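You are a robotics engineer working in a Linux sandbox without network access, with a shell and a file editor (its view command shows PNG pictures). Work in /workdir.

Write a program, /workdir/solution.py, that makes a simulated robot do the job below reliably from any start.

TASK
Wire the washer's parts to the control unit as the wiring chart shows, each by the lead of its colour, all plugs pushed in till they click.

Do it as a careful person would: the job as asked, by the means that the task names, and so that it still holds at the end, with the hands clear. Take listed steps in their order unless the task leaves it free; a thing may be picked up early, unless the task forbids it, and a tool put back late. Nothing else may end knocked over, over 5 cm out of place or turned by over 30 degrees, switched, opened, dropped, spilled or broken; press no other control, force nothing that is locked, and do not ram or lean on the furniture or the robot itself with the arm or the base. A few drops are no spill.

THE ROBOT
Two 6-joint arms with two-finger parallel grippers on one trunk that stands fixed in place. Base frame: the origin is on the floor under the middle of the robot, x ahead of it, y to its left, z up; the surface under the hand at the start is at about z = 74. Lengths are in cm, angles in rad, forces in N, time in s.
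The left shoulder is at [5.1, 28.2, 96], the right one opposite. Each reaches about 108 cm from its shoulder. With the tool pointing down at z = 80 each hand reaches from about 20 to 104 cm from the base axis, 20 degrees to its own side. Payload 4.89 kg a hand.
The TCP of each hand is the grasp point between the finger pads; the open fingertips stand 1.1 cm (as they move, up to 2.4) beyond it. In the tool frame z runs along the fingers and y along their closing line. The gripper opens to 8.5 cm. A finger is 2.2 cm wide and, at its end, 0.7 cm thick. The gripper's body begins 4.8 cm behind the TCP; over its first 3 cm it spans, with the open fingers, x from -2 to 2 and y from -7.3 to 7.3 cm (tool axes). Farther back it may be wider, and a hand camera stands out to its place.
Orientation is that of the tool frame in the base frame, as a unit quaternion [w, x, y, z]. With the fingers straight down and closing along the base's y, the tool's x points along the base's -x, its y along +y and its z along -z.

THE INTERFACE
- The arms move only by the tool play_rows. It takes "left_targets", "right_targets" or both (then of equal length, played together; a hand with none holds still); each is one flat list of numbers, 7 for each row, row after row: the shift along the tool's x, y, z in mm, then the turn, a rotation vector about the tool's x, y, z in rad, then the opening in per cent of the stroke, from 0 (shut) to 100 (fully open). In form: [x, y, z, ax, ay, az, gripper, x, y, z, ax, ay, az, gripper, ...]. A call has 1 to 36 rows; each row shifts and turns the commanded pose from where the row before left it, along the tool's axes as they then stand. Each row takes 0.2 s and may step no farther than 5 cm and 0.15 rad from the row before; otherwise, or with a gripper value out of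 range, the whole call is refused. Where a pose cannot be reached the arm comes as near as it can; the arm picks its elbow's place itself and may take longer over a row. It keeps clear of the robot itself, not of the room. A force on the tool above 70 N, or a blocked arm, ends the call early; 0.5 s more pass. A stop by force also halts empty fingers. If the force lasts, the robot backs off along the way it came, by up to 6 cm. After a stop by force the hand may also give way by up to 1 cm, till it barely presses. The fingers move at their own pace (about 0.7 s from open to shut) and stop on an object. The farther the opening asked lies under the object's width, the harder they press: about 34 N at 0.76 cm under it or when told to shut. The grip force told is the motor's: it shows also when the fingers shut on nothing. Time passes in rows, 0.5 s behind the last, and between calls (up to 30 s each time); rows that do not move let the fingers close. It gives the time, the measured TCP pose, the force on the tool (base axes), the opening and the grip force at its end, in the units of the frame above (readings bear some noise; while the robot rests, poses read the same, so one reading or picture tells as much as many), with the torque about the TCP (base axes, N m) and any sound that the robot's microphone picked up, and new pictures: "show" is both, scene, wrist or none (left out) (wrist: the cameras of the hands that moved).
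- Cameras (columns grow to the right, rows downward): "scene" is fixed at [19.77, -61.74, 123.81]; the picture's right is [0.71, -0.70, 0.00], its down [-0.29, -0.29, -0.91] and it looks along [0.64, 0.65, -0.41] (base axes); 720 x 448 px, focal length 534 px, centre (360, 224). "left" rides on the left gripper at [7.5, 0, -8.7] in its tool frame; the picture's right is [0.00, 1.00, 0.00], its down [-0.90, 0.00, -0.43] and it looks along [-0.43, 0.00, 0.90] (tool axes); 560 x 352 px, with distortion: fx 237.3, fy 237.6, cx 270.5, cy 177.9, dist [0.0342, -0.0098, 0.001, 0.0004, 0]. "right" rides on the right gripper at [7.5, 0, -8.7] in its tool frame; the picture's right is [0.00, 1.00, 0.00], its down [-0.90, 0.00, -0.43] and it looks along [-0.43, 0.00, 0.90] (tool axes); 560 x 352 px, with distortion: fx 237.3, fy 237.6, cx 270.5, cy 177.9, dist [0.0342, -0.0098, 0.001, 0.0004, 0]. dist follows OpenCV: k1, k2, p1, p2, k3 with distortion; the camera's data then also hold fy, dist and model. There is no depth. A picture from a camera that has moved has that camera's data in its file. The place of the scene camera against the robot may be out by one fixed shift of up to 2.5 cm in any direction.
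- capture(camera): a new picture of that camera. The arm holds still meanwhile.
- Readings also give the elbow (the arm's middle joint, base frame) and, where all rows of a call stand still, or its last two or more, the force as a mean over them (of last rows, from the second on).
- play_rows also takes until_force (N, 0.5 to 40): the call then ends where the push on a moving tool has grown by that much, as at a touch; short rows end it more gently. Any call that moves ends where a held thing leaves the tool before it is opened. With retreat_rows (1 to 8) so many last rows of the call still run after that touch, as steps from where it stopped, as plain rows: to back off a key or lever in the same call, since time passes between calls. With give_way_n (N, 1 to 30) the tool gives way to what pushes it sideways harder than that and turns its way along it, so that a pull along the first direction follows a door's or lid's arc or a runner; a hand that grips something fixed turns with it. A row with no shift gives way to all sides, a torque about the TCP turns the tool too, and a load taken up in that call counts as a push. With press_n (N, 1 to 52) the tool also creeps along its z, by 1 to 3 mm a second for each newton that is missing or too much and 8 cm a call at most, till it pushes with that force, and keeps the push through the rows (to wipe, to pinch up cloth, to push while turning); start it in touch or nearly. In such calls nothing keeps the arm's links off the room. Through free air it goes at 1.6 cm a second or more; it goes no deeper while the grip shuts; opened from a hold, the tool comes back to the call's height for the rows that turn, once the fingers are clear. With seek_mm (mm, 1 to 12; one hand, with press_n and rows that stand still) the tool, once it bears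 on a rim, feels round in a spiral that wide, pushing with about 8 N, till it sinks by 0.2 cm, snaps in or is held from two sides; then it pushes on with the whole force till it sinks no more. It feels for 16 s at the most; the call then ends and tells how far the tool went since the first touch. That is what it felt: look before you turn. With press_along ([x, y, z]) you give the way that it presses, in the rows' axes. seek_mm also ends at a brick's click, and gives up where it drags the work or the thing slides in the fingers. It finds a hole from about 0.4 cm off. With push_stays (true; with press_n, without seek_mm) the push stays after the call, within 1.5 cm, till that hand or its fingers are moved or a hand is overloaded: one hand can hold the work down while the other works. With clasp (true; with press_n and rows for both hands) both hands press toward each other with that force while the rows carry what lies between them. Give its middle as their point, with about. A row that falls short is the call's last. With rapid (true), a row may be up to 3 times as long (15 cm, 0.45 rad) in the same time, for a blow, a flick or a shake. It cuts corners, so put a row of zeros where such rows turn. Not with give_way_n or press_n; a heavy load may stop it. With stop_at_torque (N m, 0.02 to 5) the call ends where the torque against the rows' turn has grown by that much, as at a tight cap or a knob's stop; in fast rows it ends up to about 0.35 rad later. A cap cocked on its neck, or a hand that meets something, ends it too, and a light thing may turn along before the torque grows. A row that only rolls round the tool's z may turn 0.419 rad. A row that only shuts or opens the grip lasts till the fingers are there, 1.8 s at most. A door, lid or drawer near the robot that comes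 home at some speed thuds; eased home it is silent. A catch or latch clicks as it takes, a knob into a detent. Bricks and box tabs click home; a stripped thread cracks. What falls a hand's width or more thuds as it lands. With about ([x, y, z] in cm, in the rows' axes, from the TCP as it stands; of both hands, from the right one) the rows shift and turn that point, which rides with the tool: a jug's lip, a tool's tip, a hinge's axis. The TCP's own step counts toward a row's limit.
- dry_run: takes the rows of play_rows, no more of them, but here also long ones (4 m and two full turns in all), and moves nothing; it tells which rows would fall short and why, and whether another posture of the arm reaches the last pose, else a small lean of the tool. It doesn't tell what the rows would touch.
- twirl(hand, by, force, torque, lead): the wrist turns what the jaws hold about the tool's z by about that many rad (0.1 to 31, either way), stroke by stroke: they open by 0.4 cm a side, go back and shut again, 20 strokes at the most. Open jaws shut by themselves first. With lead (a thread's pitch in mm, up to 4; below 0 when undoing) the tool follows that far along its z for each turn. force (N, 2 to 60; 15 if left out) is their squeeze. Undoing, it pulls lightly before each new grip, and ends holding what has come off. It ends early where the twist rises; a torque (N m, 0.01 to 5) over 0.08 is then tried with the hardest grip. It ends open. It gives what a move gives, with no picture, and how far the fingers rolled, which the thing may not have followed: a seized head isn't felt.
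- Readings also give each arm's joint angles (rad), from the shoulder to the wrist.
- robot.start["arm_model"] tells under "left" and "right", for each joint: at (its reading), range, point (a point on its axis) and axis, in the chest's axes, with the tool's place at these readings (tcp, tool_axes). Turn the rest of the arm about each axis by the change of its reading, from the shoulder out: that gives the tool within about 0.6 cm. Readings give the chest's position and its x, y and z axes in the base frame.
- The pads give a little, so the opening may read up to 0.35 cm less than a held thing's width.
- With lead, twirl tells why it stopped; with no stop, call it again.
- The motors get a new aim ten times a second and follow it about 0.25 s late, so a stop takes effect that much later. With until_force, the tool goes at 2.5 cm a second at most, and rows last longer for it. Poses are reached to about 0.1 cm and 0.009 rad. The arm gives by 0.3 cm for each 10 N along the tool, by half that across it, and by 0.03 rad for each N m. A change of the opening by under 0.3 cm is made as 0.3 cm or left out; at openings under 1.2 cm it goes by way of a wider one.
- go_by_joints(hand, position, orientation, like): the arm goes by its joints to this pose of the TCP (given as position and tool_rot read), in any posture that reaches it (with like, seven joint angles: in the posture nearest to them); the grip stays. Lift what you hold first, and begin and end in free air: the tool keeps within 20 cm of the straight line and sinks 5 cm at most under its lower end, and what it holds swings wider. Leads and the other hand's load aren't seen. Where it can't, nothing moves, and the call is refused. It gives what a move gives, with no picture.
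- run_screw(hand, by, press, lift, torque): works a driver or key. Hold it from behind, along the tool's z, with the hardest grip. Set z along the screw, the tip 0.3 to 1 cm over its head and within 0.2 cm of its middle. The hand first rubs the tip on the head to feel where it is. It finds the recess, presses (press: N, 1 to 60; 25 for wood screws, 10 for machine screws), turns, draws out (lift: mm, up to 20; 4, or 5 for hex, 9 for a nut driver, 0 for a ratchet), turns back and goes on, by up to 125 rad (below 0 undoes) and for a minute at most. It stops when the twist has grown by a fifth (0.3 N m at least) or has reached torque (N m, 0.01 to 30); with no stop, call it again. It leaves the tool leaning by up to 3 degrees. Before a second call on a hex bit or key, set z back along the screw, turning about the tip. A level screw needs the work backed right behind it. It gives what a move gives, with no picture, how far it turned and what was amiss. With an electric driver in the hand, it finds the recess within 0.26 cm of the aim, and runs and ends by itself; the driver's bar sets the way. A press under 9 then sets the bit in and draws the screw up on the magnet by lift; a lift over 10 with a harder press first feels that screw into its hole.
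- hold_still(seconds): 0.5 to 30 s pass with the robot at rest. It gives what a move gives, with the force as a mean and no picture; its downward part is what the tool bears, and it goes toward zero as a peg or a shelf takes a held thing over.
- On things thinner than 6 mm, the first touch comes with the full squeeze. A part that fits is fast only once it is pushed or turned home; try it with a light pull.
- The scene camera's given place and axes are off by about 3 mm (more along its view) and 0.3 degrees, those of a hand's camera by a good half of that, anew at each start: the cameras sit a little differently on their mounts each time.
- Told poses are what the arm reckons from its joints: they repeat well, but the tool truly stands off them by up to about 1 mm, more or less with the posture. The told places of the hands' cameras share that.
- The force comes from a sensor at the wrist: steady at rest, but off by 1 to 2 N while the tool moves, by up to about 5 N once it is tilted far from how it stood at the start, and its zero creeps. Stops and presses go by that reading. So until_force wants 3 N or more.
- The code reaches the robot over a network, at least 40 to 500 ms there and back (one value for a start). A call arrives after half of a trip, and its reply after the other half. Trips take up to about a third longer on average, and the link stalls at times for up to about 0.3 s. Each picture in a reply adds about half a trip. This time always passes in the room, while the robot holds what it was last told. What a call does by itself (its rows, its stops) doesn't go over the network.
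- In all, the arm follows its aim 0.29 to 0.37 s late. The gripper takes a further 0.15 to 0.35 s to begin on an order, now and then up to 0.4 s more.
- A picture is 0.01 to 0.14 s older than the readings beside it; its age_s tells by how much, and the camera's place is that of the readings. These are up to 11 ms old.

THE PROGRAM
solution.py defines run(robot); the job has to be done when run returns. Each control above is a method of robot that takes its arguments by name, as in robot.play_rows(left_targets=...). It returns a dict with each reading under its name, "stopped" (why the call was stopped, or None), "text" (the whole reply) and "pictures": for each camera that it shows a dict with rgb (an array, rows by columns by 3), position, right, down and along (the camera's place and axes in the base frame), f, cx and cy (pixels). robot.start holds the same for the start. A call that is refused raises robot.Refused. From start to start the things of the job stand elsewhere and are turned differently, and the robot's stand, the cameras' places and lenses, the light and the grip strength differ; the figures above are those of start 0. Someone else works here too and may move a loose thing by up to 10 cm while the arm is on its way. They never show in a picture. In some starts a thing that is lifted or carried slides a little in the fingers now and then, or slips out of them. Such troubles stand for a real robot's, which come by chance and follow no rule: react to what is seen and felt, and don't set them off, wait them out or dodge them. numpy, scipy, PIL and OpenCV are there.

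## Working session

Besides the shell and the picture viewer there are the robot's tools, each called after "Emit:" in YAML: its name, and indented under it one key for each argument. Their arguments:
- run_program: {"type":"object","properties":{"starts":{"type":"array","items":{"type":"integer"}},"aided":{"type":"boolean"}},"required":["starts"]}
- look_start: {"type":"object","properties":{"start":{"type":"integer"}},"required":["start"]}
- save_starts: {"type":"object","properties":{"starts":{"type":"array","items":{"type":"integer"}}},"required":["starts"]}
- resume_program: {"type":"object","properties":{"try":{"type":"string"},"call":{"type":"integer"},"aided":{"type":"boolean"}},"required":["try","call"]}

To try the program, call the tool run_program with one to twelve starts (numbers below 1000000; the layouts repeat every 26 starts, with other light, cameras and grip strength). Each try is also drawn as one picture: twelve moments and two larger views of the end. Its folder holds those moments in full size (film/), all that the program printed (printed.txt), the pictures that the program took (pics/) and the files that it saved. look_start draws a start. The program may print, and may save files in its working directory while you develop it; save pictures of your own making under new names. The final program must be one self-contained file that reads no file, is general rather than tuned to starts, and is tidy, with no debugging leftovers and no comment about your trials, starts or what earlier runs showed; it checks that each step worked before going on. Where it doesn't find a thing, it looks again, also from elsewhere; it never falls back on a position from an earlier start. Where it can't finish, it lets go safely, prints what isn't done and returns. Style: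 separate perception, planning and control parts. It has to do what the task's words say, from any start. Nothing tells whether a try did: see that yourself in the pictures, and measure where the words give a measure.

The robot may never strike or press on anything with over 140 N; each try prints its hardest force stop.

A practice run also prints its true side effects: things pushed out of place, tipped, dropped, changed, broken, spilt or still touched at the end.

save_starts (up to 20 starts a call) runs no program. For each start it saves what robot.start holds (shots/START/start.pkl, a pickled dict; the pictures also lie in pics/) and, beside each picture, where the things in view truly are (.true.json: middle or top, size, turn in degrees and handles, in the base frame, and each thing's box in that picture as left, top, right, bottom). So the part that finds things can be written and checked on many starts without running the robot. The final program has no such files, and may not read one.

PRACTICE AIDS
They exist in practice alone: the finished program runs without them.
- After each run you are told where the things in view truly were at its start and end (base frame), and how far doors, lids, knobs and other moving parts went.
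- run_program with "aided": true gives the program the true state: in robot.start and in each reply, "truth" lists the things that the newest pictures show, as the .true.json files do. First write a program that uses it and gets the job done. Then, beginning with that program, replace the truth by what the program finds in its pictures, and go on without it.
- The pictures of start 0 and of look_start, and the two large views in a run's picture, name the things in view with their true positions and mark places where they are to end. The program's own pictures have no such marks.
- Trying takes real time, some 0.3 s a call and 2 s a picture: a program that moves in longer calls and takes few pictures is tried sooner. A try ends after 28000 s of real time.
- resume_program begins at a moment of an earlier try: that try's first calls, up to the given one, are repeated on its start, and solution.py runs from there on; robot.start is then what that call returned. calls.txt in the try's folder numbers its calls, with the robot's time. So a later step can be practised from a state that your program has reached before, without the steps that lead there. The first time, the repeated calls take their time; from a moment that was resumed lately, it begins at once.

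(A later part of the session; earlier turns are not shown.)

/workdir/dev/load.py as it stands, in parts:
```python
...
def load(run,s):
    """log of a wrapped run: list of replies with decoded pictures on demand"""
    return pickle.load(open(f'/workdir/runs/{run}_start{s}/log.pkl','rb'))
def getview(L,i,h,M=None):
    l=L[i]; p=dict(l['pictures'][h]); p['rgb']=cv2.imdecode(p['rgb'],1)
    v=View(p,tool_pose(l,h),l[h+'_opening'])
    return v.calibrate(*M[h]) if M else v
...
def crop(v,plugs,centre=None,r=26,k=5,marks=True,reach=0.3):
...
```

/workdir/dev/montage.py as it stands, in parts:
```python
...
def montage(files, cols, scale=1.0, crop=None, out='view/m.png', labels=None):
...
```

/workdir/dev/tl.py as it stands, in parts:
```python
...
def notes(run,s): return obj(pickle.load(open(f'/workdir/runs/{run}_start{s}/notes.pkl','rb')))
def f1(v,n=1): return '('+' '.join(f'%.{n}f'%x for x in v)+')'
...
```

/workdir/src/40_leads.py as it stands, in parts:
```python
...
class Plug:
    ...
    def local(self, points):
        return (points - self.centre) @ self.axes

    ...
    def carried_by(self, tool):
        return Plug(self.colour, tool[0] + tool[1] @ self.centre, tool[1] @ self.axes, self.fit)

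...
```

Emit:
run_program:
  starts: [1,2,3,4,5,6,7,8,9,10,11,13]
  aided: true

```text
start 1: the program ran to its end; ended at 1262 s after 606 calls; force stops 0; side effects: none; picture: runs/009_start1/film.png
truly, at the start (base frame, cm): red lead middle [68.5, -0.5, 74.3]; red plug middle [67.3, 27.5, 74.8], turned 2.0 degrees; red plug middle [69.7, -28.6, 74.8], turned -178.0 degrees; blue lead middle [79.1, -1.7, 74.4]; blue plug middle [73.1, 25.7, 74.8], turned 12.0 degrees; blue plug middle [84.8, -29.1, 74.8], turned -171.0 degrees; yellow lead middle [79.8, -6.7, 74.3]; yellow plug middle [84.5, 20.7, 74.8], turned -5.0 degrees; yellow plug middle [76.5, -34.0, 74.8], turned -177.0 degrees; green lead middle [64.4, -15.7, 74.3]; green plug middle [64.0, 12.4, 74.8], turned 1.0 degrees; green plug middle [64.7, -43.8, 74.8], turned -179.0 degrees; purple lead middle [72.8, -16.8, 74.3]; purple plug middle [73.1, 11.3, 74.8], turned 0.0 degrees; purple plug middle [72.6, -44.9, 74.8], turned 180.0 degrees
truly, at the end (base frame, cm): red lead middle [73.4, 4.6, 76.1]; red plug middle [85.0, 22.0, 78.5], turned -90.0 degrees; red plug middle [85.0, -5.8, 78.5], turned -89.0 degrees; blue lead middle [72.3, -5.8, 75.7]; blue plug middle [85.0, 9.5, 78.5], turned -90.0 degrees; blue plug middle [85.0, -18.4, 78.5], turned -90.0 degrees; yellow lead middle [72.2, -12.5, 75.7]; yellow plug middle [85.0, -1.6, 78.5], turned -90.0 degrees; yellow plug middle [85.0, -27.5, 78.5], turned -90.0 degrees; green lead middle [71.7, -21.7, 76.0]; green plug middle [85.0, -10.0, 78.5], turned -91.0 degrees; green plug middle [85.0, -36.0, 78.5], turned -90.0 degrees; purple lead middle [72.1, -29.5, 75.9]; purple plug middle [85.0, -14.2, 78.5],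 turned -89.0 degrees; purple plug middle [85.0, -44.5, 78.5], turned -90.0 degrees
Done: all plugs are home.

start 2: the program ran to its end; ended at 1599 s after 715 calls; force stops 0; side effects: none; picture: runs/009_start2/film.png
truly, at the start (base frame, cm): red lead middle [69.7, 13.6, 74.3]; red plug middle [71.0, 41.7, 74.8], turned -3.0 degrees; red plug middle [69.2, -14.4, 74.8], turned -178.0 degrees; blue lead middle [81.2, 16.9, 74.3]; blue plug middle [84.5, 44.8, 74.8], turned -6.0 degrees; blue plug middle [75.2, -10.5, 74.8], turned 158.0 degrees; yellow lead middle [80.3, -7.3, 74.3]; yellow plug middle [80.4, 20.7, 74.8], turned 2.0 degrees; yellow plug middle [77.9, -35.3, 74.8], turned 174.0 degrees; green lead middle [67.4, 0.3, 74.3]; green plug middle [66.8, 28.4, 74.8], turned 2.0 degrees; green plug middle [68.3, -27.7, 74.8], turned -177.0 degrees; purple lead middle [78.5, 6.9, 74.3]; purple plug middle [79.1, 35.0, 74.8], turned -1.0 degrees; purple plug middle [78.2, -21.2, 75.1], turned -178.0 degrees
truly, at the end (base frame, cm): red lead middle [73.0, 19.6, 76.1]; red plug middle [85.0, 37.0, 78.5], turned -89.0 degrees; red plug middle [85.0, 9.2, 78.5], turned -89.0 degrees; blue lead middle [72.0, 11.6, 75.5]; blue plug middle [85.0, 24.5, 78.5], turned -91.0 degrees; blue plug middle [85.0, -3.4, 78.5], turned -90.0 degrees; yellow lead middle [73.4, -3.2, 75.6]; yellow plug middle [85.0, 13.5, 78.5], turned -92.0 degrees; yellow plug middle [85.0, -12.5, 78.5], turned -89.0 degrees; green lead middle [72.0, -5.7, 76.1]; green plug middle [85.0, 5.0, 78.5], turned -91.0 degrees; green plug middle [85.0, -21.0, 78.5], turned -91.0 degrees; purple lead middle [74.5, -5.9, 75.7]; purple plug middle [85.0, 0.8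, 78.5], turned -90.0 degrees; purple plug middle [79.4, -29.5, 75.0], turned 164.0 degrees
Not done: the purple lead is not plugged into its part.

start 3: the program ran to its end; ended at 1441 s after 711 calls; force stops 0; side effects: none; picture: runs/009_start3/film.png
truly, at the start (base frame, cm): red lead middle [81.8, 2.2, 74.4]; red plug middle [80.2, 30.2, 74.8], turned 3.0 degrees; red plug middle [83.9, -25.8, 74.8], turned -179.0 degrees; blue lead middle [77.9, -5.8, 74.3]; blue plug middle [77.7, 22.3, 74.8], turned 0.0 degrees; blue plug middle [78.1, -33.9, 74.8], turned -180.0 degrees; yellow lead middle [82.9, -19.9, 74.3]; yellow plug middle [84.5, 8.1, 74.8], turned -3.0 degrees; yellow plug middle [81.5, -47.9, 74.8], turned 177.0 degrees; green lead middle [66.5, -3.4, 74.4]; green plug middle [67.1, 24.0, 74.8], turned 13.0 degrees; green plug middle [64.1, -31.0, 74.8], turned 177.0 degrees; purple lead middle [69.8, -15.4, 74.3]; purple plug middle [63.6, 11.9, 74.8], turned 13.0 degrees; purple plug middle [74.9, -43.0, 74.8], turned -169.0 degrees
truly, at the end (base frame, cm): red lead middle [74.0, 3.8, 75.9]; red plug middle [85.0, 22.0, 78.5], turned -89.0 degrees; red plug middle [85.0, -5.8, 78.5], turned -89.0 degrees; blue lead middle [71.7, -4.8, 75.8]; blue plug middle [85.0, 9.5, 78.5], turned -90.0 degrees; blue plug middle [85.0, -18.4, 78.5], turned -90.0 degrees; yellow lead middle [71.8, -16.3, 75.7]; yellow plug middle [85.0, -1.6, 78.5], turned -90.0 degrees; yellow plug middle [85.0, -27.5, 78.5], turned -90.0 degrees; green lead middle [71.7, -21.7, 75.9]; green plug middle [85.0, -10.0, 78.5], turned -91.0 degrees; green plug middle [85.0, -36.0, 78.5], turned -91.0 degrees; purple lead middle [74.2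, -25.2, 76.8]; purple plug middle [85.0, -14.2, 78.5], turned -91.0 degrees; purple plug middle [85.0, -44.5, 78.5], turned -90.0 degrees
Done: all plugs are home.

start 4: the program ran to its end; ended at 1188 s after 551 calls; force stops 0; side effects: none; picture: runs/009_start4/film.png
truly, at the start (base frame, cm): red lead middle [69.5, 1.7, 74.3]; red plug middle [69.1, 29.8, 74.8], turned 1.0 degrees; red plug middle [69.8, -26.4, 74.8], turned -179.0 degrees; blue lead middle [80.5, -2.8, 74.4]; blue plug middle [81.4, 24.6, 74.8], turned 13.0 degrees; blue plug middle [77.2, -30.4, 74.8], turned 175.0 degrees; yellow lead middle [82.7, -14.6, 74.3]; yellow plug middle [85.0, 13.3, 74.8], turned -2.0 degrees; yellow plug middle [80.2, -42.4, 74.8], turned 175.0 degrees; green lead middle [64.4, -9.5, 74.3]; green plug middle [64.3, 18.5, 74.8], turned 0.0 degrees; green plug middle [64.6, -37.7, 74.8], turned -180.0 degrees; purple lead middle [81.0, 0.3, 74.4]; purple plug middle [76.2, 28.0, 74.8], turned 6.0 degrees; purple plug middle [85.0, -27.5, 74.8], turned -179.0 degrees
truly, at the end (base frame, cm): red lead middle [73.4, 9.4, 75.9]; red plug middle [85.0, 27.0, 78.5], turned -90.0 degrees; red plug middle [85.0, -0.8, 78.5], turned -89.0 degrees; blue lead middle [74.3, -0.2, 75.8]; blue plug middle [85.0, 14.5, 78.5], turned -90.0 degrees; blue plug middle [85.0, -13.4, 78.5], turned -89.0 degrees; yellow lead middle [73.4, -13.6, 75.8]; yellow plug middle [85.0, 3.4, 78.5], turned -90.0 degrees; yellow plug middle [85.0, -22.5, 78.5], turned -89.0 degrees; green lead middle [71.5, -17.8, 76.3]; green plug middle [85.0, -5.0, 78.5], turned -90.0 degrees; green plug middle [85.0, -31.0, 78.5], turned -90.0 degrees; purple lead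 middle [76.4, -18.8, 76.7]; purple plug middle [85.0, -9.2, 78.5], turned -91.0 degrees; purple plug middle [85.0, -39.5, 78.5], turned 89.0 degrees
Done: all plugs are home.

start 5: the program ran to its end; ended at 1410 s after 670 calls; force stops 0; side effects: none; picture: runs/009_start5/film.png
truly, at the start (base frame, cm): red lead middle [80.1, 16.5, 74.4]; red plug middle [77.4, 44.4, 74.8], turned 7.0 degrees; red plug middle [84.8, -11.0, 74.8], turned -167.0 degrees; blue lead middle [76.2, 3.5, 74.3]; blue plug middle [76.3, 31.6, 74.8], turned 0.0 degrees; blue plug middle [76.0, -24.6, 74.8], turned 180.0 degrees; yellow lead middle [82.3, 1.5, 74.4]; yellow plug middle [82.3, 29.5, 74.8], turned -3.0 degrees; yellow plug middle [83.1, -26.4, 74.8], turned -179.0 degrees; green lead middle [64.3, -7.7, 74.3]; green plug middle [63.6, 20.4, 74.8], turned 2.0 degrees; green plug middle [65.1, -35.8, 74.8], turned -178.0 degrees; purple lead middle [82.9, -5.7, 74.3]; purple plug middle [85.0, 22.2, 74.8], turned 3.0 degrees; purple plug middle [80.7, -33.5, 74.8], turned 179.0 degrees
truly, at the end (base frame, cm): red lead middle [75.6, 12.9, 76.9]; red plug middle [85.0, 32.0, 78.5], turned -89.0 degrees; red plug middle [85.0, 4.1, 78.5], turned -87.0 degrees; blue lead middle [73.4, 4.3, 75.6]; blue plug middle [85.0, 19.5, 78.5], turned -91.0 degrees; blue plug middle [85.0, -8.4, 78.5], turned -88.0 degrees; yellow lead middle [72.5, -1.3, 75.6]; yellow plug middle [85.0, 8.4, 78.5], turned -91.0 degrees; yellow plug middle [85.0, -17.5, 78.5], turned -90.0 degrees; green lead middle [71.5, -14.7, 76.2]; green plug middle [85.0, 0.0, 78.5], turned -89.0 degrees; green plug middle [85.0, -26.0, 78.5], turned -90.0 degrees; purple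 lead middle [74.7, -16.3, 76.0]; purple plug middle [85.0, -4.2, 78.5], turned 90.0 degrees; purple plug middle [85.0, -34.5, 78.5], turned -91.0 degrees
Done: all plugs are home.

start 6: the program ran to its end; ended at 1143 s after 523 calls; force stops 0; side effects: none; picture: runs/009_start6/film.png
truly, at the start (base frame, cm): red lead middle [71.5, 20.9, 74.4]; red plug middle [73.5, 48.9, 74.8], turned -4.0 degrees; red plug middle [69.7, -7.1, 74.8], turned 176.0 degrees; blue lead middle [72.7, 15.1, 74.4]; blue plug middle [67.4, 42.7, 74.8], turned 11.0 degrees; blue plug middle [78.3, -12.4, 74.8], turned -173.0 degrees; yellow lead middle [81.6, 4.2, 74.3]; yellow plug middle [82.6, 32.2, 74.8], turned -2.0 degrees; yellow plug middle [80.6, -23.9, 74.8], turned 178.0 degrees; green lead middle [72.4, 14.7, 74.4]; green plug middle [74.9, 42.7, 74.8], turned -8.0 degrees; green plug middle [71.7, -13.3, 74.8], turned -180.0 degrees; purple lead middle [75.0, 1.3, 74.3]; purple plug middle [75.0, 29.3, 74.8], turned -2.0 degrees; purple plug middle [75.3, -26.7, 74.8], turned -179.0 degrees
truly, at the end (base frame, cm): red lead middle [73.5, 24.1, 75.9]; red plug middle [85.0, 42.0, 78.5], turned -89.0 degrees; red plug middle [85.0, 14.2, 78.5], turned -89.0 degrees; blue lead middle [71.8, 15.0, 75.7]; blue plug middle [85.0, 29.5, 78.5], turned -90.0 degrees; blue plug middle [85.0, 1.6, 78.5], turned -90.0 degrees; yellow lead middle [73.5, 2.6, 75.8]; yellow plug middle [85.0, 18.4, 78.5], turned -90.0 degrees; yellow plug middle [85.0, -7.5, 78.5], turned -90.0 degrees; green lead middle [71.8, -1.4, 75.8]; green plug middle [85.0, 10.0, 78.5], turned -90.0 degrees; green plug middle [85.0, -16.0, 78.5], turned -91.0 degrees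; purple lead middle [75.9, -4.6, 75.8]; purple plug middle [85.0, 5.8, 78.5], turned -90.0 degrees; purple plug middle [85.0, -24.5, 78.5], turned -91.0 degrees
Done: all plugs are home.

start 7: the program ran to its end; ended at 989 s after 377 calls; force stops 0; side effects: none; picture: runs/009_start7/film.png
truly, at the start (base frame, cm): red lead middle [71.4, 13.5, 74.4]; red plug middle [71.8, 41.4, 74.8], turned 1.0 degrees; red plug middle [71.5, -14.4, 74.8], turned -177.0 degrees; blue lead middle [78.2, 5.1, 74.3]; blue plug middle [79.5, 33.2, 74.8], turned -3.0 degrees; blue plug middle [76.9, -23.0, 74.8], turned 177.0 degrees; yellow lead middle [81.0, -5.4, 74.3]; yellow plug middle [83.6, 22.6, 74.8], turned -5.0 degrees; yellow plug middle [78.4, -33.4, 74.8], turned 175.0 degrees; green lead middle [66.8, -7.6, 74.3]; green plug middle [67.2, 20.5, 74.8], turned -1.0 degrees; green plug middle [66.5, -35.7, 74.8], turned 179.0 degrees; purple lead middle [69.3, 1.8, 74.4]; purple plug middle [68.8, 29.8, 74.8], turned 4.0 degrees; purple plug middle [68.9, -26.3, 74.8], turned -177.0 degrees
truly, at the end (base frame, cm): red lead middle [73.7, 13.8, 76.2]; red plug middle [85.0, 32.0, 78.5], turned -90.0 degrees; red plug middle [85.0, 4.1, 78.5], turned -88.0 degrees; blue lead middle [71.8, 4.8, 75.6]; blue plug middle [85.0, 19.5, 78.5], turned -90.0 degrees; blue plug middle [85.0, -8.4, 78.4], turned -90.0 degrees; yellow lead middle [72.2, -6.8, 75.6]; yellow plug middle [85.0, 8.4, 78.4], turned -90.0 degrees; yellow plug middle [85.0, -17.5, 78.5], turned -90.0 degrees; green lead middle [71.6, -12.2, 75.9]; green plug middle [85.0, 0.0, 78.5], turned -91.0 degrees; green plug middle [85.0, -26.0, 78.5], turned -91.0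 degrees; purple lead middle [75.3, -14.4, 76.6]; purple plug middle [85.0, -4.2, 78.5], turned -91.0 degrees; purple plug middle [85.0, -34.5, 78.5], turned -91.0 degrees
Done: all plugs are home.

start 8: the program ran to its end; ended at 855 s after 412 calls; force stops 0; side effects: none; picture: runs/009_start8/film.png
truly, at the start (base frame, cm): red lead middle [67.3, 4.1, 74.3]; red plug middle [63.9, 31.9, 74.8], turned 17.0 degrees; red plug middle [69.6, -23.9, 74.8], turned -174.0 degrees; blue lead middle [79.4, 9.3, 74.4]; blue plug middle [76.5, 37.2, 74.8], turned -2.0 degrees; blue plug middle [84.9, -18.2, 74.8], turned -172.0 degrees; yellow lead middle [79.9, 1.2, 74.4]; yellow plug middle [81.5, 29.1, 74.8], turned -2.0 degrees; yellow plug middle [79.1, -26.7, 74.8], turned -175.0 degrees; green lead middle [65.8, -4.4, 74.3]; green plug middle [62.9, 23.5, 74.8], turned 8.0 degrees; green plug middle [68.0, -32.5, 74.8], turned -176.0 degrees; purple lead middle [77.7, 2.1, 74.3]; purple plug middle [73.8, 29.8, 74.8], turned 11.0 degrees; purple plug middle [83.4, -25.1, 74.8], turned -173.0 degrees
truly, at the end (base frame, cm): red lead middle [73.8, 13.9, 75.9]; red plug middle [85.0, 32.0, 78.5], turned -90.0 degrees; red plug middle [85.0, 4.2, 78.5], turned -89.0 degrees; blue lead middle [74.9, 1.3, 76.0]; blue plug middle [85.0, 19.5, 78.5], turned -90.0 degrees; blue plug middle [85.0, -8.4, 78.5], turned -90.0 degrees; yellow lead middle [74.7, -2.8, 75.8]; yellow plug middle [85.0, 8.4, 78.5], turned -91.0 degrees; yellow plug middle [85.0, -17.5, 78.5], turned -90.0 degrees; green lead middle [71.7, -12.0, 75.9]; green plug middle [85.0, 0.0, 78.5], turned -90.0 degrees; green plug middle [85.0, -26.0, 78.5], turned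 -90.0 degrees; purple lead middle [75.6, -14.2, 76.0]; purple plug middle [85.0, -4.2, 78.5], turned -91.0 degrees; purple plug middle [85.0, -34.5, 78.5], turned -91.0 degrees
Done: all plugs are home.

start 9: the program ran to its end; ended at 859 s after 377 calls; force stops 0; side effects: none; picture: runs/009_start9/film.png
truly, at the start (base frame, cm): red lead middle [67.5, 10.7, 74.4]; red plug middle [65.1, 38.4, 74.8], turned 4.0 degrees; red plug middle [77.3, -14.1, 75.4], turned -138.0 degrees; blue lead middle [79.0, 7.2, 74.4]; blue plug middle [82.1, 35.0, 74.8], turned -6.0 degrees; blue plug middle [76.9, -20.7, 74.8], turned 179.0 degrees; yellow lead middle [78.4, 0.1, 74.3]; yellow plug middle [79.4, 27.8, 74.8], turned -19.0 degrees; yellow plug middle [78.5, -28.0, 74.8], turned 177.0 degrees; green lead middle [68.8, 2.0, 74.3]; green plug middle [67.4, 30.1, 74.8], turned 2.0 degrees; green plug middle [69.2, -26.1, 74.8], turned -178.0 degrees; purple lead middle [73.1, -6.2, 74.3]; purple plug middle [75.4, 21.8, 74.8], turned -5.0 degrees; purple plug middle [70.8, -34.2, 74.8], turned 175.0 degrees
truly, at the end (base frame, cm): red lead middle [75.3, 17.5, 76.7]; red plug middle [85.0, 37.0, 78.5], turned -90.0 degrees; red plug middle [85.0, 9.2, 78.5], turned -89.0 degrees; blue lead middle [73.0, 8.3, 75.8]; blue plug middle [85.0, -3.4, 78.5], turned -90.0 degrees; yellow lead middle [73.1, -0.5, 76.0]; yellow plug middle [85.0, 13.4, 78.5], turned -91.0 degrees; yellow plug middle [85.0, -12.5, 78.5], turned -89.0 degrees; green lead middle [71.4, -8.1, 75.9]; green plug middle [85.0, 5.0, 78.5], turned -90.0 degrees; green plug middle [85.0, -21.0, 78.5], turned -90.0 degrees; purple lead middle [73.3, -11.4, 76.0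]; purple plug middle [85.0, 0.8, 78.5], turned -91.0 degrees; purple plug middle [85.0, -29.5, 78.5], turned -91.0 degrees
Done: all plugs are home.

start 10: the program ran to its end; ended at 2517 s after 1253 calls; force stops 0; side effects: none; picture: runs/009_start10/film.png
truly, at the start (base frame, cm): red lead middle [84.1, 4.2, 74.3]; red plug middle [84.3, 32.3, 74.8], turned -1.0 degrees; red plug middle [83.4, -24.0, 74.8], turned 179.0 degrees; blue lead middle [77.1, 8.8, 74.3]; blue plug middle [78.1, 36.9, 74.8], turned -2.0 degrees; blue plug middle [76.3, -19.3, 74.8], turned 179.0 degrees; yellow lead middle [81.8, -3.6, 74.3]; yellow plug middle [81.8, 24.5, 74.8], turned 1.0 degrees; yellow plug middle [81.2, -31.6, 74.8], turned 177.0 degrees; green lead middle [72.3, -14.7, 74.3]; green plug middle [66.6, 12.6, 74.8], turned -1.0 degrees; green plug middle [77.5, -42.2, 74.8], turned -174.0 degrees; purple lead middle [73.9, -10.9, 74.6]; purple plug middle [74.8, 16.4, 74.8], turned 6.0 degrees; purple plug middle [69.4, -38.1, 74.8], turned 177.0 degrees
truly, at the end (base frame, cm): red lead middle [74.9, 12.2, 75.4]; red plug middle [85.0, 32.0, 78.5], turned 90.0 degrees; red plug middle [64.7, 3.5, 75.2], turned -157.0 degrees; blue lead middle [73.7, 1.4, 75.5]; blue plug middle [84.9, 19.5, 78.4], turned 91.0 degrees; blue plug middle [72.2, -16.5, 74.9], turned 4.0 degrees; yellow lead middle [74.3, -8.4, 75.7]; yellow plug middle [85.0, 8.4, 78.5], turned -90.0 degrees; yellow plug middle [85.0, -17.5, 78.5], turned -89.0 degrees; green lead middle [71.4, -12.1, 75.6]; green plug middle [85.0, -0.1, 78.5], turned -88.0 degrees; green plug middle [85.0, -25.9, 78.5], turned -92.0 degrees; purple lead middle [73.5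, -17.1, 76.0]; purple plug middle [84.9, -4.1, 78.5], turned -93.0 degrees; purple plug middle [85.0, -34.5, 78.5], turned -91.0 degrees
Not done: the red lead is not plugged into the control unit.
Not done: the blue lead is not plugged into the control unit.

start 11: the program ran to its end; ended at 898 s after 448 calls; force stops 0; side effects: none; picture: runs/009_start11/film.png
truly, at the start (base frame, cm): red lead middle [70.8, 2.3, 74.5]; red plug middle [67.6, 29.9, 74.8], turned 17.0 degrees; red plug middle [73.8, -25.4, 75.0], turned -173.0 degrees; blue lead middle [79.2, -1.7, 74.3]; blue plug middle [80.6, 26.4, 74.8], turned -2.0 degrees; blue plug middle [76.8, -29.7, 74.8], turned 175.0 degrees; yellow lead middle [80.8, -18.1, 74.3]; yellow plug middle [83.5, 9.9, 74.8], turned -6.0 degrees; yellow plug middle [78.0, -46.0, 74.8], turned 173.0 degrees; green lead middle [68.5, -6.8, 74.3]; green plug middle [61.6, 19.0, 74.8], turned 35.0 degrees; green plug middle [69.3, -34.4, 74.8], turned -171.0 degrees; purple lead middle [73.5, -15.8, 74.3]; purple plug middle [73.1, 12.3, 74.8], turned 1.0 degrees; purple plug middle [74.0, -43.9, 74.8], turned -179.0 degrees
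truly, at the end (base frame, cm): red lead middle [75.2, 7.9, 76.4]; red plug middle [85.0, 26.9, 78.5], turned -88.0 degrees; red plug middle [84.9, -0.8, 78.5], turned -89.0 degrees; blue lead middle [74.0, 1.5, 75.9]; blue plug middle [85.0, 14.5, 78.5], turned -90.0 degrees; blue plug middle [85.0, -13.4, 78.5], turned -89.0 degrees; yellow lead middle [72.9, -13.2, 75.8]; yellow plug middle [85.0, 3.4, 78.5], turned -90.0 degrees; yellow plug middle [85.0, -22.5, 78.5], turned -89.0 degrees; green lead middle [71.5, -17.9, 76.0]; green plug middle [85.0, -5.0, 78.5], turned -90.0 degrees; green plug middle [85.0, -31.0, 78.5], turned -90.0 degrees; purple lead middle [74.1, -20.7, 75.8]; purple plug middle [85.0, -9.2, 78.5], turned -92.0 degrees; purple plug middle [85.0, -39.5, 78.5], turned -90.0 degrees
Done: all plugs are home.

start 13: the program ran to its end; ended at 1205 s after 616 calls; force stops 0; side effects: none; picture: runs/009_start13/film.png
truly, at the start (base frame, cm): red lead middle [70.3, 3.0, 74.3]; red plug middle [69.5, 31.1, 74.8], turned 2.0 degrees; red plug middle [71.0, -25.1, 74.8], turned -179.0 degrees; blue lead middle [84.0, 2.2, 74.3]; blue plug middle [83.1, 30.2, 74.8], turned 2.0 degrees; blue plug middle [85.0, -25.9, 74.8], turned -178.0 degrees; yellow lead middle [81.3, -10.1, 74.3]; yellow plug middle [80.6, 17.9, 74.8], turned 2.0 degrees; yellow plug middle [82.1, -38.2, 74.8], turned -178.0 degrees; green lead middle [64.9, 5.9, 74.3]; green plug middle [65.1, 34.0, 74.8], turned 0.0 degrees; green plug middle [64.7, -22.2, 74.8], turned 180.0 degrees; purple lead middle [73.4, -4.7, 74.3]; purple plug middle [74.3, 23.4, 74.8], turned -2.0 degrees; purple plug middle [72.5, -32.7, 74.8], turned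 178.0 degrees
truly, at the end (base frame, cm): red lead middle [73.7, 13.6, 76.3]; red plug middle [84.9, 31.9, 78.5], turned -88.0 degrees; red plug middle [84.9, 4.2, 78.6], turned -90.0 degrees; blue lead middle [72.4, 4.9, 75.6]; blue plug middle [85.0, 19.5, 78.5], turned -90.0 degrees; blue plug middle [85.0, -8.4, 78.5], turned -88.0 degrees; yellow lead middle [76.3, -6.1, 76.5]; yellow plug middle [84.9, 8.3, 78.5], turned -87.0 degrees; yellow plug middle [85.0, -17.5, 78.5], turned -89.0 degrees; green lead middle [72.1, -10.4, 76.3]; green plug middle [84.9, -0.1, 78.4], turned -87.0 degrees; green plug middle [85.0, -26.0, 78.5], turned -90.0 degrees; purple lead middle [73.7, -15.6, 76.1]; purple plug middle [85.0, -4.1, 78.5], turned -92.0 degrees; purple plug middle [85.0, -34.5, 78.5], turned -91.0 degrees
Done: all plugs are home.
```

```bash
cd /workdir && python3 dev/tl.py 009 10 2 | cut -c1-260
```

```text
== 10
#14 10+0/0 L gre(66.6 12.0 74.8) h89 r1 p0 f0.86 ->4 q0 c0.01 tip(-0.35 -0.00 -0.30) o2.9 e0.0 z(0.27 -0.00) |hand (0.05 -0.04) 0 s(0.05 -0.00) |t(0.02 -0.01) 0 | 0.49 |P12.8 0.52 click
#41 9+1/1 L pur(74.9 15.9 74.8) h97 r2 p-1 f0.87 ->5 q0 c0.02 tip(-0.34 -0.01 -0.30) o2.9 e0.0 z(0.24 -0.00) |hand (0.02 0.08) 0 s(0.04 0.05) |t(0.04 0.06) -0 | 0.21 0.05 0.11 0.46 |P12.9 0.54 click
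#74 8+2/2 R blu(76.2 -18.8 74.8) h-89 r-4 p-1 f0.86 ->6 q0 c0.43 tip(-0.35 -0.09 0.29) o3.3 e0.0 z(0.13 0.24) |hand (0.15 -0.04) 0 s(0.02 0.01) |t(0.03 0.09) 1 | 0.02 0.04 0.01 0.08 0.03 0.13 0.05 0.07 0.05 0.16 0.07 0.15 0.06 0.08 0.06 0.06 0.07 0.08 0.08 0.0
#141 8+2/2 L yel(81.9 24.0 74.8) h91 r1 p-1 f0.94 ->2 q0 c0.53 tip(-0.35 0.03 0.10) o2.8 e0.0 z(0.13 -0.24) |hand (0.10 0.01) 0 s(0.03 0.05) |t(0.01 0.10) 0 | 0.04 0.01 -0.03 0.01 0.03 0.01 -0.01 0.07 0.04 0.01 0.01 0.02 0.01 0.04 0.01 0.02 -0.01 0.01 0.03 0.0
#208 8+2/2 L yel(70.7 15.6 74.8) h54 r1 p-0 f0.86 ->2 q0 c0.39 tip(-0.35 -0.01 -0.30) o2.9 e-4.5 z(0.25 -0.00) |hand (0.09 0.02) 0 s(0.04 0.01) |t(0.00 0.10) 1 | 0.27 0.19 0.00 0.10 0.11 0.26 0.01 0.09 0.04 0.03 0.04 0.02 0.01 0.00 0.01 0.02 0.00 0.02 -0.00 0.
#276 8+2/2 L yel(78.9 12.4 74.7) h15 r0 p-1 f0.90 ->2 q0 c0.00 tip(-0.34 -0.00 -0.30) o2.9 e0.0 z(0.24 0.00) |hand (-0.00 0.05) -0 s(0.05 0.01) |t(-0.08 0.12) 0 | 0.37 |P15.3 0.63 click
#304 7+3/3 L blu(76.8 37.5 74.8) h84 r1 p0 f0.93 ->1 q0 c0.01 tip(-0.35 -0.00 -0.30) o2.9 e0.0 z(0.26 0.00) |hand (-0.04 0.05) -0 s(0.05 -0.01) |t(0.07 -0.03) -0 | 0.20 0.02 0.38 |P19.3 0.56 click
#336 6+4/4 R yel(81.7 -35.2 74.8) h-97 r1 p-1 f0.94 ->shift q1 c0.00 tip(0.50 -0.42 0.14) o4.9 e0.0 z(0.00 0.34)
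#354 6+4/4 R blu(66.5 -4.5 75.3) h69 r-64 p-1 f0.88 ->shift q0 c0.10 tip(-0.35 -0.10 -0.00) o2.9 e0.0 z(0.25 0.42)
#372 6+4/4 R red(83.4 -23.5 74.8) h-91 r0 p0 f0.88 ->shift q1 c0.60 tip(0.50 -0.42 0.14) o4.9 e0.0 z(0.00 0.34)
#390 6+4/4 R red(76.8 -22.6 74.9) h-93 r-2 p-2 f0.90 ->3 q0 c0.07 tip(-0.35 -0.01 -0.10) o3.0 e0.0 z(0.23 -0.12) |hand (0.01 0.02) 0 s(-0.01 -0.03) |t(-0.02 0.04) 0 | 0.13 0.17 0.07 0.10 0.18 0.15 0.04 0.19 0.05 0.04 0.02 0.03 0.05 0.03 0.05 0.06 0.03 0.04 0.0
#457 6+4/4 R gre(76.6 -40.4 74.8) h-65 r-1 p-0 f0.89 ->8 q0 c0.01 tip(-0.35 0.00 -0.30) o2.9 e0.0 z(0.26 -0.00) |hand (0.04 0.09) 0 s(0.02 0.04) |t(-0.04 0.15) 0 | 0.42 |P10.2 0.55 click
#484 5+5/5 R yel(79.6 -35.5 74.8) h-107 r-1 p-0 f0.91 ->7 q0 c0.13 tip(-0.35 0.01 -0.10) o3.1 e0.0 z(0.14 0.12) |hand (0.01 0.02) 0 s(0.03 0.05) |t(-0.11 0.14) 0 | 0.07 0.12 -0.02 0.09 -0.02 0.11 -0.00 0.14 0.00 0.01 -0.00 -0.01 -0.02 0.00 0.00 0.00 0.00 0.01 
#551 5+5/5 R yel(76.0 -19.4 75.8) h0 r-33 p-28 f0.94 ->7 q0 c0.00 tip(-0.23 -0.02 -0.28) o2.9 e0.0 z(-0.23 -0.54) |hand (0.00 0.00) 0 s(-0.01 0.01) |t(0.18 -0.16) -0 | 0.05 0.04 0.14 0.13 0.02 0.04 0.12 -0.00 0.01 0.03 0.13 0.02 -0.00 0.02 0.02 0.01 0.01 0.01 
#618 5+5/5 R pur(67.5 -43.0 74.8) h-79 r0 p-0 f0.86 ->9 q0 c0.00 tip(-0.35 -0.00 -0.30) o2.9 e0.0 z(0.26 -0.00) |hand (0.00 -0.01) 0 s(0.01 0.03) |t(-0.09 0.06) 0 | 0.49 |P11.1 0.5 click
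#645 4+6/6 R yel(78.3 -17.6 75.6) h5 r-39 p-18 f0.96 ->7 q0 c0.02 tip(-0.33 -0.00 -0.10) o2.9 e0.0 z(-0.05 -0.63) |hand (0.00 0.06) -0 s(0.03 0.04) |t(0.10 -0.03) -0 | 0.13 0.05 0.13 0.15 0.14 0.05 0.09 0.01 0.03 0.02 0.00 0.03 0.11 0.03 0.01 0.02 -0.01 0.01 -
#712 4+6/6 R yel(77.4 -15.7 75.6) h21 r-37 p-15 f0.95 ->7 q0 c0.24 tip(-0.27 0.11 -0.27) o3.4 e0.0 z(0.00 -0.24) |hand (-0.06 -0.12) -0 s(0.02 0.04) |t(-0.01 -0.16) -0 | 0.12 0.13 0.02 0.14 0.08 0.18 0.03 0.06 0.05 0.03 0.05 0.01 0.03 0.04 0.04 0.08 0.07 0.04 
#784 4+6/6* R yel(77.9 -15.9 75.6) h18 r-36 p-15 f0.95 ->7 q0 c0.02 tip(-0.33 -0.00 -0.10) o2.9 e0.0 z(-0.01 -0.59) |hand (0.00 0.01) 0 s(0.01 0.02) |t(0.08 -0.06) -0 | 0.17 0.17 0.08 0.04 0.02 0.19 0.04 0.18 0.04 0.24 0.07 0.18 0.05 0.21 0.08 0.06 0.06 0.16 0
#851 4+6/6 R yel(77.9 -15.7 75.5) h18 r-37 p-14 f0.93 ->7 q0 c0.30 tip(-0.73 0.11 -0.27) o3.4 e0.0 z(0.01 -0.24) |hand (-0.02 -0.05) -0 s(0.03 0.02) |t(0.12 -0.16) -0 | 0.15 0.18 0.07 0.15 0.08 0.21 0.07 0.07 0.06 0.06 0.07 0.07 0.07 0.06 0.06 0.08 0.08 0.04 0
#923 4+6/6* R yel(78.1 -15.8 75.5) h16 r-35 p-16 f0.95 ->7 q0 c0.02 tip(-0.33 -0.00 -0.10) o2.9 e0.0 z(-0.01 -0.57) |hand (-0.02 -0.06) -0 s(0.01 0.02) |t(0.04 -0.11) -0 | 0.17 0.01 0.02 0.16 0.14 0.19 0.06 0.10 0.00 0.01 0.02 0.02 0.02 0.03 0.01 0.02 0.00 0.0
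#995 4+6/6* R yel(78.0 -15.7 75.5) h17 r-32 p-15 f0.95 ->7 q0 c0.00 tip(-0.28 -0.00 -0.29) o2.9 e0.0 z(0.00 -0.54) |hand (0.09 -0.02) 0 s(0.01 0.01) |t(0.14 -0.06) 0 | 0.19 0.45 |P10.9 0.57 click
#1029 3+7/7* L red(83.4 30.6 74.8) h91 r-1 p-0 f0.93 ->shift q3 c0.00 tip(0.50 0.42 0.14) o4.9 e0.0 z(0.00 -0.34)
#1052 3+7/7* L red(78.5 30.7 74.8) h103 r0 p0 f0.91 ->0 q0 c0.11 tip(-0.35 -0.00 -0.30) o2.9 e0.0 z(0.15 -0.00) |hand (0.07 0.01) 0 s(0.06 0.06) |t(0.07 0.01) 0 | 0.42 |P11.5 0.51 click
#1084 2+8/8* L red(68.1 6.4 75.3) h78 r90 p12 f0.86 ->shift q2 c0.15 tip(-0.41 -0.28 -0.07) o3.2 e0.0 z(-0.05 0.24)
#1107 2+8/8* R blu(61.7 -10.3 75.0) h104 r-89 p-2 f0.83 ->shift q3 c0.32 tip(0.59 -0.04 0.43) o5.1 e0.0 z(-0.11 -0.52)
#1125 2+8/8 L red(69.8 5.6 75.0) h95 r88 p-0 f0.87 ->shift q3 c0.00 tip(0.50 0.15 -0.42) o4.9 e0.0 z(0.00 -0.34)
#1143 2+8/8 L red(66.1 4.5 75.0) h105 r86 p0 f0.88 ->shift q3 c0.00 tip(0.50 0.16 -0.41) o4.9 e0.0 z(-0.00 -0.34)
#1161 2+8/8 R blu(71.3 -15.5 75.0) h124 r-89 p-0 f0.84 ->shift q2 c0.53 tip(0.05 -0.10 -0.02) o3.2 e1.5 z(-0.27 0.23)
#1180 2+8/8 R blu(77.8 -15.5 75.0) h144 r-88 p-0 f0.92 ->shift q2 c0.04 tip(-0.35 0.10 -0.00) o2.9 e0.0 z(-0.26 -0.00)
#1198 2+8/8 L red(65.4 2.5 75.2) h116 r74 p-1 f0.82 ->shift q3 c0.00 tip(0.50 0.25 -0.37) o4.9 e0.0 z(-0.00 -0.34)
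#1216 2+8/8 R blu(75.7 -16.3 75.0) h143 r-89 p-0 f0.90 ->shift q3 c0.00 tip(0.50 -0.12 0.42) o4.9 e0.0 z(-0.00 -0.34)
#1234 2+8/8 L red(65.2 1.4 75.3) h125 r67 p-2 f0.73 ->shift q3 c0.00 tip(0.50 0.29 -0.33) o4.9 e0.0 z(-0.00 -0.34)
#1252 2+8/8
== 2
#14 10+0/0 L gre(66.8 27.8 74.7) h92 r-1 p1 f0.93 ->4 q0 c0.04 tip(-0.35 0.00 -0.10) o2.9 e0.0 z(0.28 -0.00) |hand (0.16 -0.02) 0 s(-0.01 -0.08) |t(-0.01 0.12) 1 | 0.44 |P15.3 0.57 click
#42 9+1/1 R red(69.1 -13.9 74.8) h-88 r1 p0 f0.92 ->3 q0 c0.01 tip(-0.35 -0.01 -0.30) o2.9 e0.0 z(0.26 -0.00) |hand (0.07 -0.02) 0 s(0.08 0.02) |t(-0.09 0.12) 1 | 0.20 0.42 |P12.4 0.58 click
#72 8+2/2 L pur(79.1 34.4 74.7) h89 r0 p-0 f0.94 ->5 q0 c0.11 tip(-0.35 -0.00 -0.10) o2.9 e0.0 z(0.25 -0.00) |hand (0.05 0.05) 0 s(-0.05 -0.11) |t(-0.06 0.15) 0 | 0.05 0.19 0.03 0.46 |P12.4 0.52 click
#105 7+3/3 R blu(74.9 -10.0 74.8) h-112 r0 p0 f0.82 ->6 q0 c0.07 tip(-0.35 -0.00 -0.10) o2.9 e0.0 z(0.14 0.00) |hand (-0.01 0.06) -0 s(0.03 -0.02) |t(-0.09 0.14) 0 | 0.03 0.46 |P10.2 0.52 click
#134 6+4/4 L yel(80.2 20.1 74.7) h88 r0 p-1 f0.90 ->2 q0 c0.18 tip(0.05 -0.01 -0.10) o3.1 e0.0 z(0.12 -0.12) |hand (0.03 0.04) 0 s(0.00 -0.03) |t(-0.03 0.11) 0 | 0.08 0.13 0.13 0.10 0.13 0.17 0.04 0.02 -0.01 -0.00 0.01 0.01 0.02 0.01 0.01 0.01 0.00 0.02 0.02 0
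#201 6+4/4 L yel(71.7 18.3 75.0) h35 r-22 p-0 f0.86 ->2 q0 c0.13 tip(-0.35 0.01 -0.10) o3.1 e0.0 z(0.13 -0.24) |hand (0.02 0.03) 0 s(0.02 -0.04) |t(-0.07 0.11) 0 | 0.16 0.15 0.04 0.15 0.08 0.03 0.06 0.03 0.03 0.04 0.00 0.05 0.02 0.02 0.03 0.02 0.02 0.04 0.03 0
#268 6+4/4 L yel(78.4 13.5 75.1) h0 r-23 p-3 f0.93 ->2 q0 c0.12 tip(-0.35 0.02 -0.10) o3.1 e0.0 z(0.22 -0.24) |hand (0.09 -0.05) 0 s(0.03 -0.04) |t(-0.13 0.13) 1 | 0.08 0.52 |P10.1 0.49 click
#297 5+5/5 R yel(80.1 -35.8 74.8) h-80 r0 p-0 f0.95 ->7 q0 c0.09 tip(-0.35 0.01 -0.10) o3.1 e0.0 z(0.25 0.12) |hand (0.01 0.02) 0 s(0.00 -0.04) |t(-0.06 0.07) 0 | 0.15 0.17 0.02 0.14 0.02 0.16 0.01 0.03 0.03 0.01 0.04 0.05 0.03 0.03 0.02 0.02 0.04 0.02 0.03 0.
#364 5+5/5 R yel(69.9 -21.3 74.9) h-27 r-0 p-1 f0.86 ->7 q0 c0.00 tip(-0.34 0.00 -0.30) o2.9 e0.0 z(0.24 -0.00) |hand (0.02 0.05) 0 s(0.01 -0.02) |t(-0.05 0.11) 0 | 0.38 |P14.7 0.64 click
#392 4+6/6 R pur(81.4 -24.8 75.0) h-61 r-90 p1 f0.91 ->shift q1 c0.00 tip(0.50 -0.14 -0.42) o4.9 e0.0 z(0.00 0.34)
#410 4+6/6 L blu(84.5 42.7 74.7) h76 r-1 p-0 f0.93 ->shift q3 c0.00 tip(0.50 0.42 0.14) o4.9 e0.0 z(-0.00 -0.34)
#428 4+6/6 L blu(78.4 41.6 74.7) h77 r0 p0 f0.94 ->1 q0 c0.00 tip(-0.35 -0.00 -0.30) o2.9 e0.0 z(0.27 0.00) |hand (0.08 0.01) 0 s(0.07 -0.01) |t(0.04 0.05) 0 | 0.08 0.31 |P14.1 0.71 click
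#458 3+7/7 L red(71.1 45.7 74.7) h78 r-0 p0 f0.90 ->0 q0 c0.03 tip(-0.35 0.00 -0.10) o2.9 e0.0 z(0.26 -0.00) |hand (0.11 0.00) 0 s(0.06 0.05) |t(0.07 0.03) 0 | 0.07 0.37 |P12.6 0.61 click
#488 2+8/8 R pur(79.6 -25.5 75.0) h-64 r90 p1 f0.93 ->shift q1 c0.00 tip(0.50 0.13 0.42) o4.9 e0.0 z(0.00 0.34)
#506 2+8/8 R pur(79.5 -25.7 75.0) h-64 r90 p1 f0.94 ->shift q1 c0.00 tip(0.50 0.13 0.42) o4.9 e0.0 z(0.00 0.34)
#524 2+8/8 R gre(67.5 -28.9 74.8) h-74 r1 p0 f0.91 ->8 q0 c0.01 tip(-0.35 -0.01 -0.30) o2.9 e0.0 z(0.26 0.00) |hand (0.03 0.00) 0 s(-0.01 -0.04) |t(0.03 -0.01) 0 | 0.33 |P15.5 0.69 click
#552 1+9/9 R pur(79.4 -26.0 75.0) h-66 r90 p0 f0.94 ->shift q1 c0.00 tip(0.50 0.13 0.42) o4.9 e0.0 z(0.00 0.34)
#570 1+9/9 R pur(79.3 -26.4 75.0) h-66 r90 p2 f0.94 ->shift q1 c0.00 tip(0.50 0.13 0.42) o4.9 e0.0 z(0.00 0.34)
#588 1+9/9 R pur(79.2 -26.8 75.0) h-68 r90 p0 f0.96 ->shift q1 c0.00 tip(0.50 0.13 0.42) o4.9 e0.0 z(0.00 0.34)
#606 1+9/9 R pur(79.5 -27.3 75.0) h-69 r89 p1 f0.95 ->shift q1 c0.00 tip(0.50 0.13 0.42) o4.9 e0.0 z(0.00 0.34)
#624 1+9/9 R pur(79.3 -27.5 75.0) h-70 r89 p1 f0.95 ->shift q1 c0.00 tip(0.50 0.13 0.42) o4.9 e0.0 z(0.00 0.34)
#642 1+9/9 R pur(79.1 -27.9 75.0) h-74 r89 p0 f0.94 ->shift q1 c0.00 tip(0.50 0.13 0.42) o4.9 e0.0 z(0.00 0.34)
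#660 1+9/9 R pur(78.9 -28.2 75.0) h-75 r89 p0 f0.94 ->shift q1 c0.00 tip(0.50 0.13 0.42) o4.9 e0.0 z(0.00 0.34)
#678 1+9/9 R pur(79.0 -28.4 75.0) h-75 r89 p0 f0.95 ->shift q1 c0.00 tip(0.50 0.13 0.42) o4.9 e0.0 z(-0.00 0.34)
#696 1+9/9 R pur(79.3 -28.8 74.9) h-75 r90 p-0 f0.96 ->shift q1 c0.00 tip(0.50 0.13 0.42) o4.9 e0.0 z(0.00 0.34)
#714 1+9/9
```

```bash
cd /workdir && cat > dev/t9.py <<'EOF'
__name__='x'
exec(open('/workdir/dev/tl.py').read())
def hand_cases(run,s):
    N=notes(run,s); L=load(run,s); out=[]
    for i,k,d in N:
        if k=='scene': M=d[3]; B=d[1]
        if k=='step': hand=d[1]; st=d[0]
        if k=='hand': out.append(dict(i=i,v=getview(L,i,hand,M),g=d[0],l=L[i],st=st,B=B,tries=[],aims=[],hand=hand,touch=None,press=[],s=s))
        if k=='touch': out[-1]['touch']=d[1]
        if k=='try': out[-1]['tries'].append(d)
        if k=='aim': out[-1]['aims'].append(d)
        if k=='press' and out: out[-1]['press'].append(d)
    return out
def truth_of(l,p):
    T=[t for t in l.get('truth',[]) if t['name']==p.colour+' plug']
    return min(T,key=lambda t:np.linalg.norm(np.array(t['centre'])-p.centre)) if T else None
EOF
cat > dev/t15.py <<'EOF'
exec(open('/workdir/dev/t9.py').read())
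ims=[]
for s in (10,2):
    for c in hand_cases('009',s):
        e=c['g'].carried_by(c['v'].tool); t=truth_of(c['l'],e)
        if len(c['tries'])>10 or c['i']<30:
            print(s,c['i'],len(c['tries']),c['l'][c['hand']+'_opening'],c['l'][c['hand']+'_torque'],{k:v for k,v in t.items() if k not in ('name','box','size')},f1(e.local(np.array(t['centre']))-[.5,0,0],2))
            ims.append(crop(c['v'],[e],r=48,k=3))
montage(ims[:15],5,1,out='/workdir/view/a.png')
EOF
python3 dev/t15.py | cut -c1-250
```

```text
10 23 1 1.91 [0.02, -0.06, 0.02] {'centre': [81.5, -0.1, 78.5], 'yaw': -90.0, 'tilt': 90, 'foot_top_z': [77.7, 79.3]} (0.05 -0.01 -0.03)
10 83 21 1.99 [0.02, -0.04, -0.02] {'centre': [81.5, -8.6, 78.4], 'yaw': -92.0, 'tilt': 92, 'foot_top_z': [77.3, 79.5]} (0.10 -0.10 -0.01)
10 150 21 2.04 [0.03, -0.02, 0.02] {'centre': [81.5, 8.5, 78.5], 'yaw': -88.0, 'tilt': 91, 'foot_top_z': [77.4, 79.6]} (0.06 0.14 0.01)
10 218 21 1.89 [-0.05, -0.06, -0.01] {'centre': [81.5, 8.4, 78.5], 'yaw': -90.0, 'tilt': 90, 'foot_top_z': [77.7, 79.3]} (0.04 0.05 -0.02)
10 399 21 1.99 [-0.07, -0.05, -0.02] {'centre': [81.5, 4.2, 78.5], 'yaw': -89.0, 'tilt': 90, 'foot_top_z': [77.6, 79.4]} (0.08 0.06 0.00)
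10 493 21 1.99 [-0.06, -0.2, -0.01] {'centre': [81.3, -17.6, 78.5], 'yaw': -91.0, 'tilt': 90, 'foot_top_z': [77.6, 79.4]} (-0.02 -0.06 0.04)
10 560 21 1.95 [-0.11, -0.12, -0.06] {'centre': [81.7, -17.6, 78.4], 'yaw': -92.0, 'tilt': 94, 'foot_top_z': [77.4, 79.4]} (0.25 0.01 -0.16)
10 654 21 1.95 [-0.02, -0.16, -0.01] {'centre': [81.6, -17.6, 78.3], 'yaw': -91.0, 'tilt': 95, 'foot_top_z': [77.3, 79.4]} (0.16 -0.07 -0.14)
10 721 21 1.99 [-0.08, -0.26, -0.03] {'centre': [81.5, -17.6, 78.1], 'yaw': -92.0, 'tilt': 93, 'foot_top_z': [77.1, 79.2]} (0.10 -0.05 -0.29)
10 793 21 1.91 [-0.11, -0.28, -0.04] {'centre': [81.6, -17.5, 78.4], 'yaw': -91.0, 'tilt': 93, 'foot_top_z': [77.4, 79.3]} (0.15 0.00 -0.08)
10 860 21 2.04 [-0.03, -0.13, -0.03] {'centre': [81.6, -17.6, 78.4], 'yaw': -92.0, 'tilt': 93, 'foot_top_z': [77.3, 79.4]} (0.13 -0.03 -0.15)
10 932 21 1.91 [0.01, -0.16, -0.04] {'centre': [81.5, -17.5, 78.3], 'yaw': -91.0, 'tilt': 92, 'foot_top_z': [77.4, 79.2]} (0.17 -0.03 -0.18)
2 23 1 1.89 [0.03, 0.06, 0.02] {'centre': [81.5, 5.0, 78.6], 'yaw': -90.0, 'tilt': 89, 'foot_top_z': [77.8, 79.4]} (0.15 0.06 0.03)
2 143 21 1.97 [0.05, 0.04, 0.0] {'centre': [81.5, 13.4, 78.6], 'yaw': -89.0, 'tilt': 91, 'foot_top_z': [77.7, 79.5]} (0.12 0.03 0.05)
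2 210 21 1.92 [0.08, 0.01, 0.01] {'centre': [81.4, 13.4, 78.7], 'yaw': -90.0, 'tilt': 91, 'foot_top_z': [77.8, 79.6]} (0.04 0.05 0.08)
2 306 21 1.97 [0.06, -0.03, 0.07] {'centre': [81.5, -12.6, 78.6], 'yaw': -91.0, 'tilt': 91, 'foot_top_z': [77.7, 79.5]} (-0.04 -0.08 -0.01)
```

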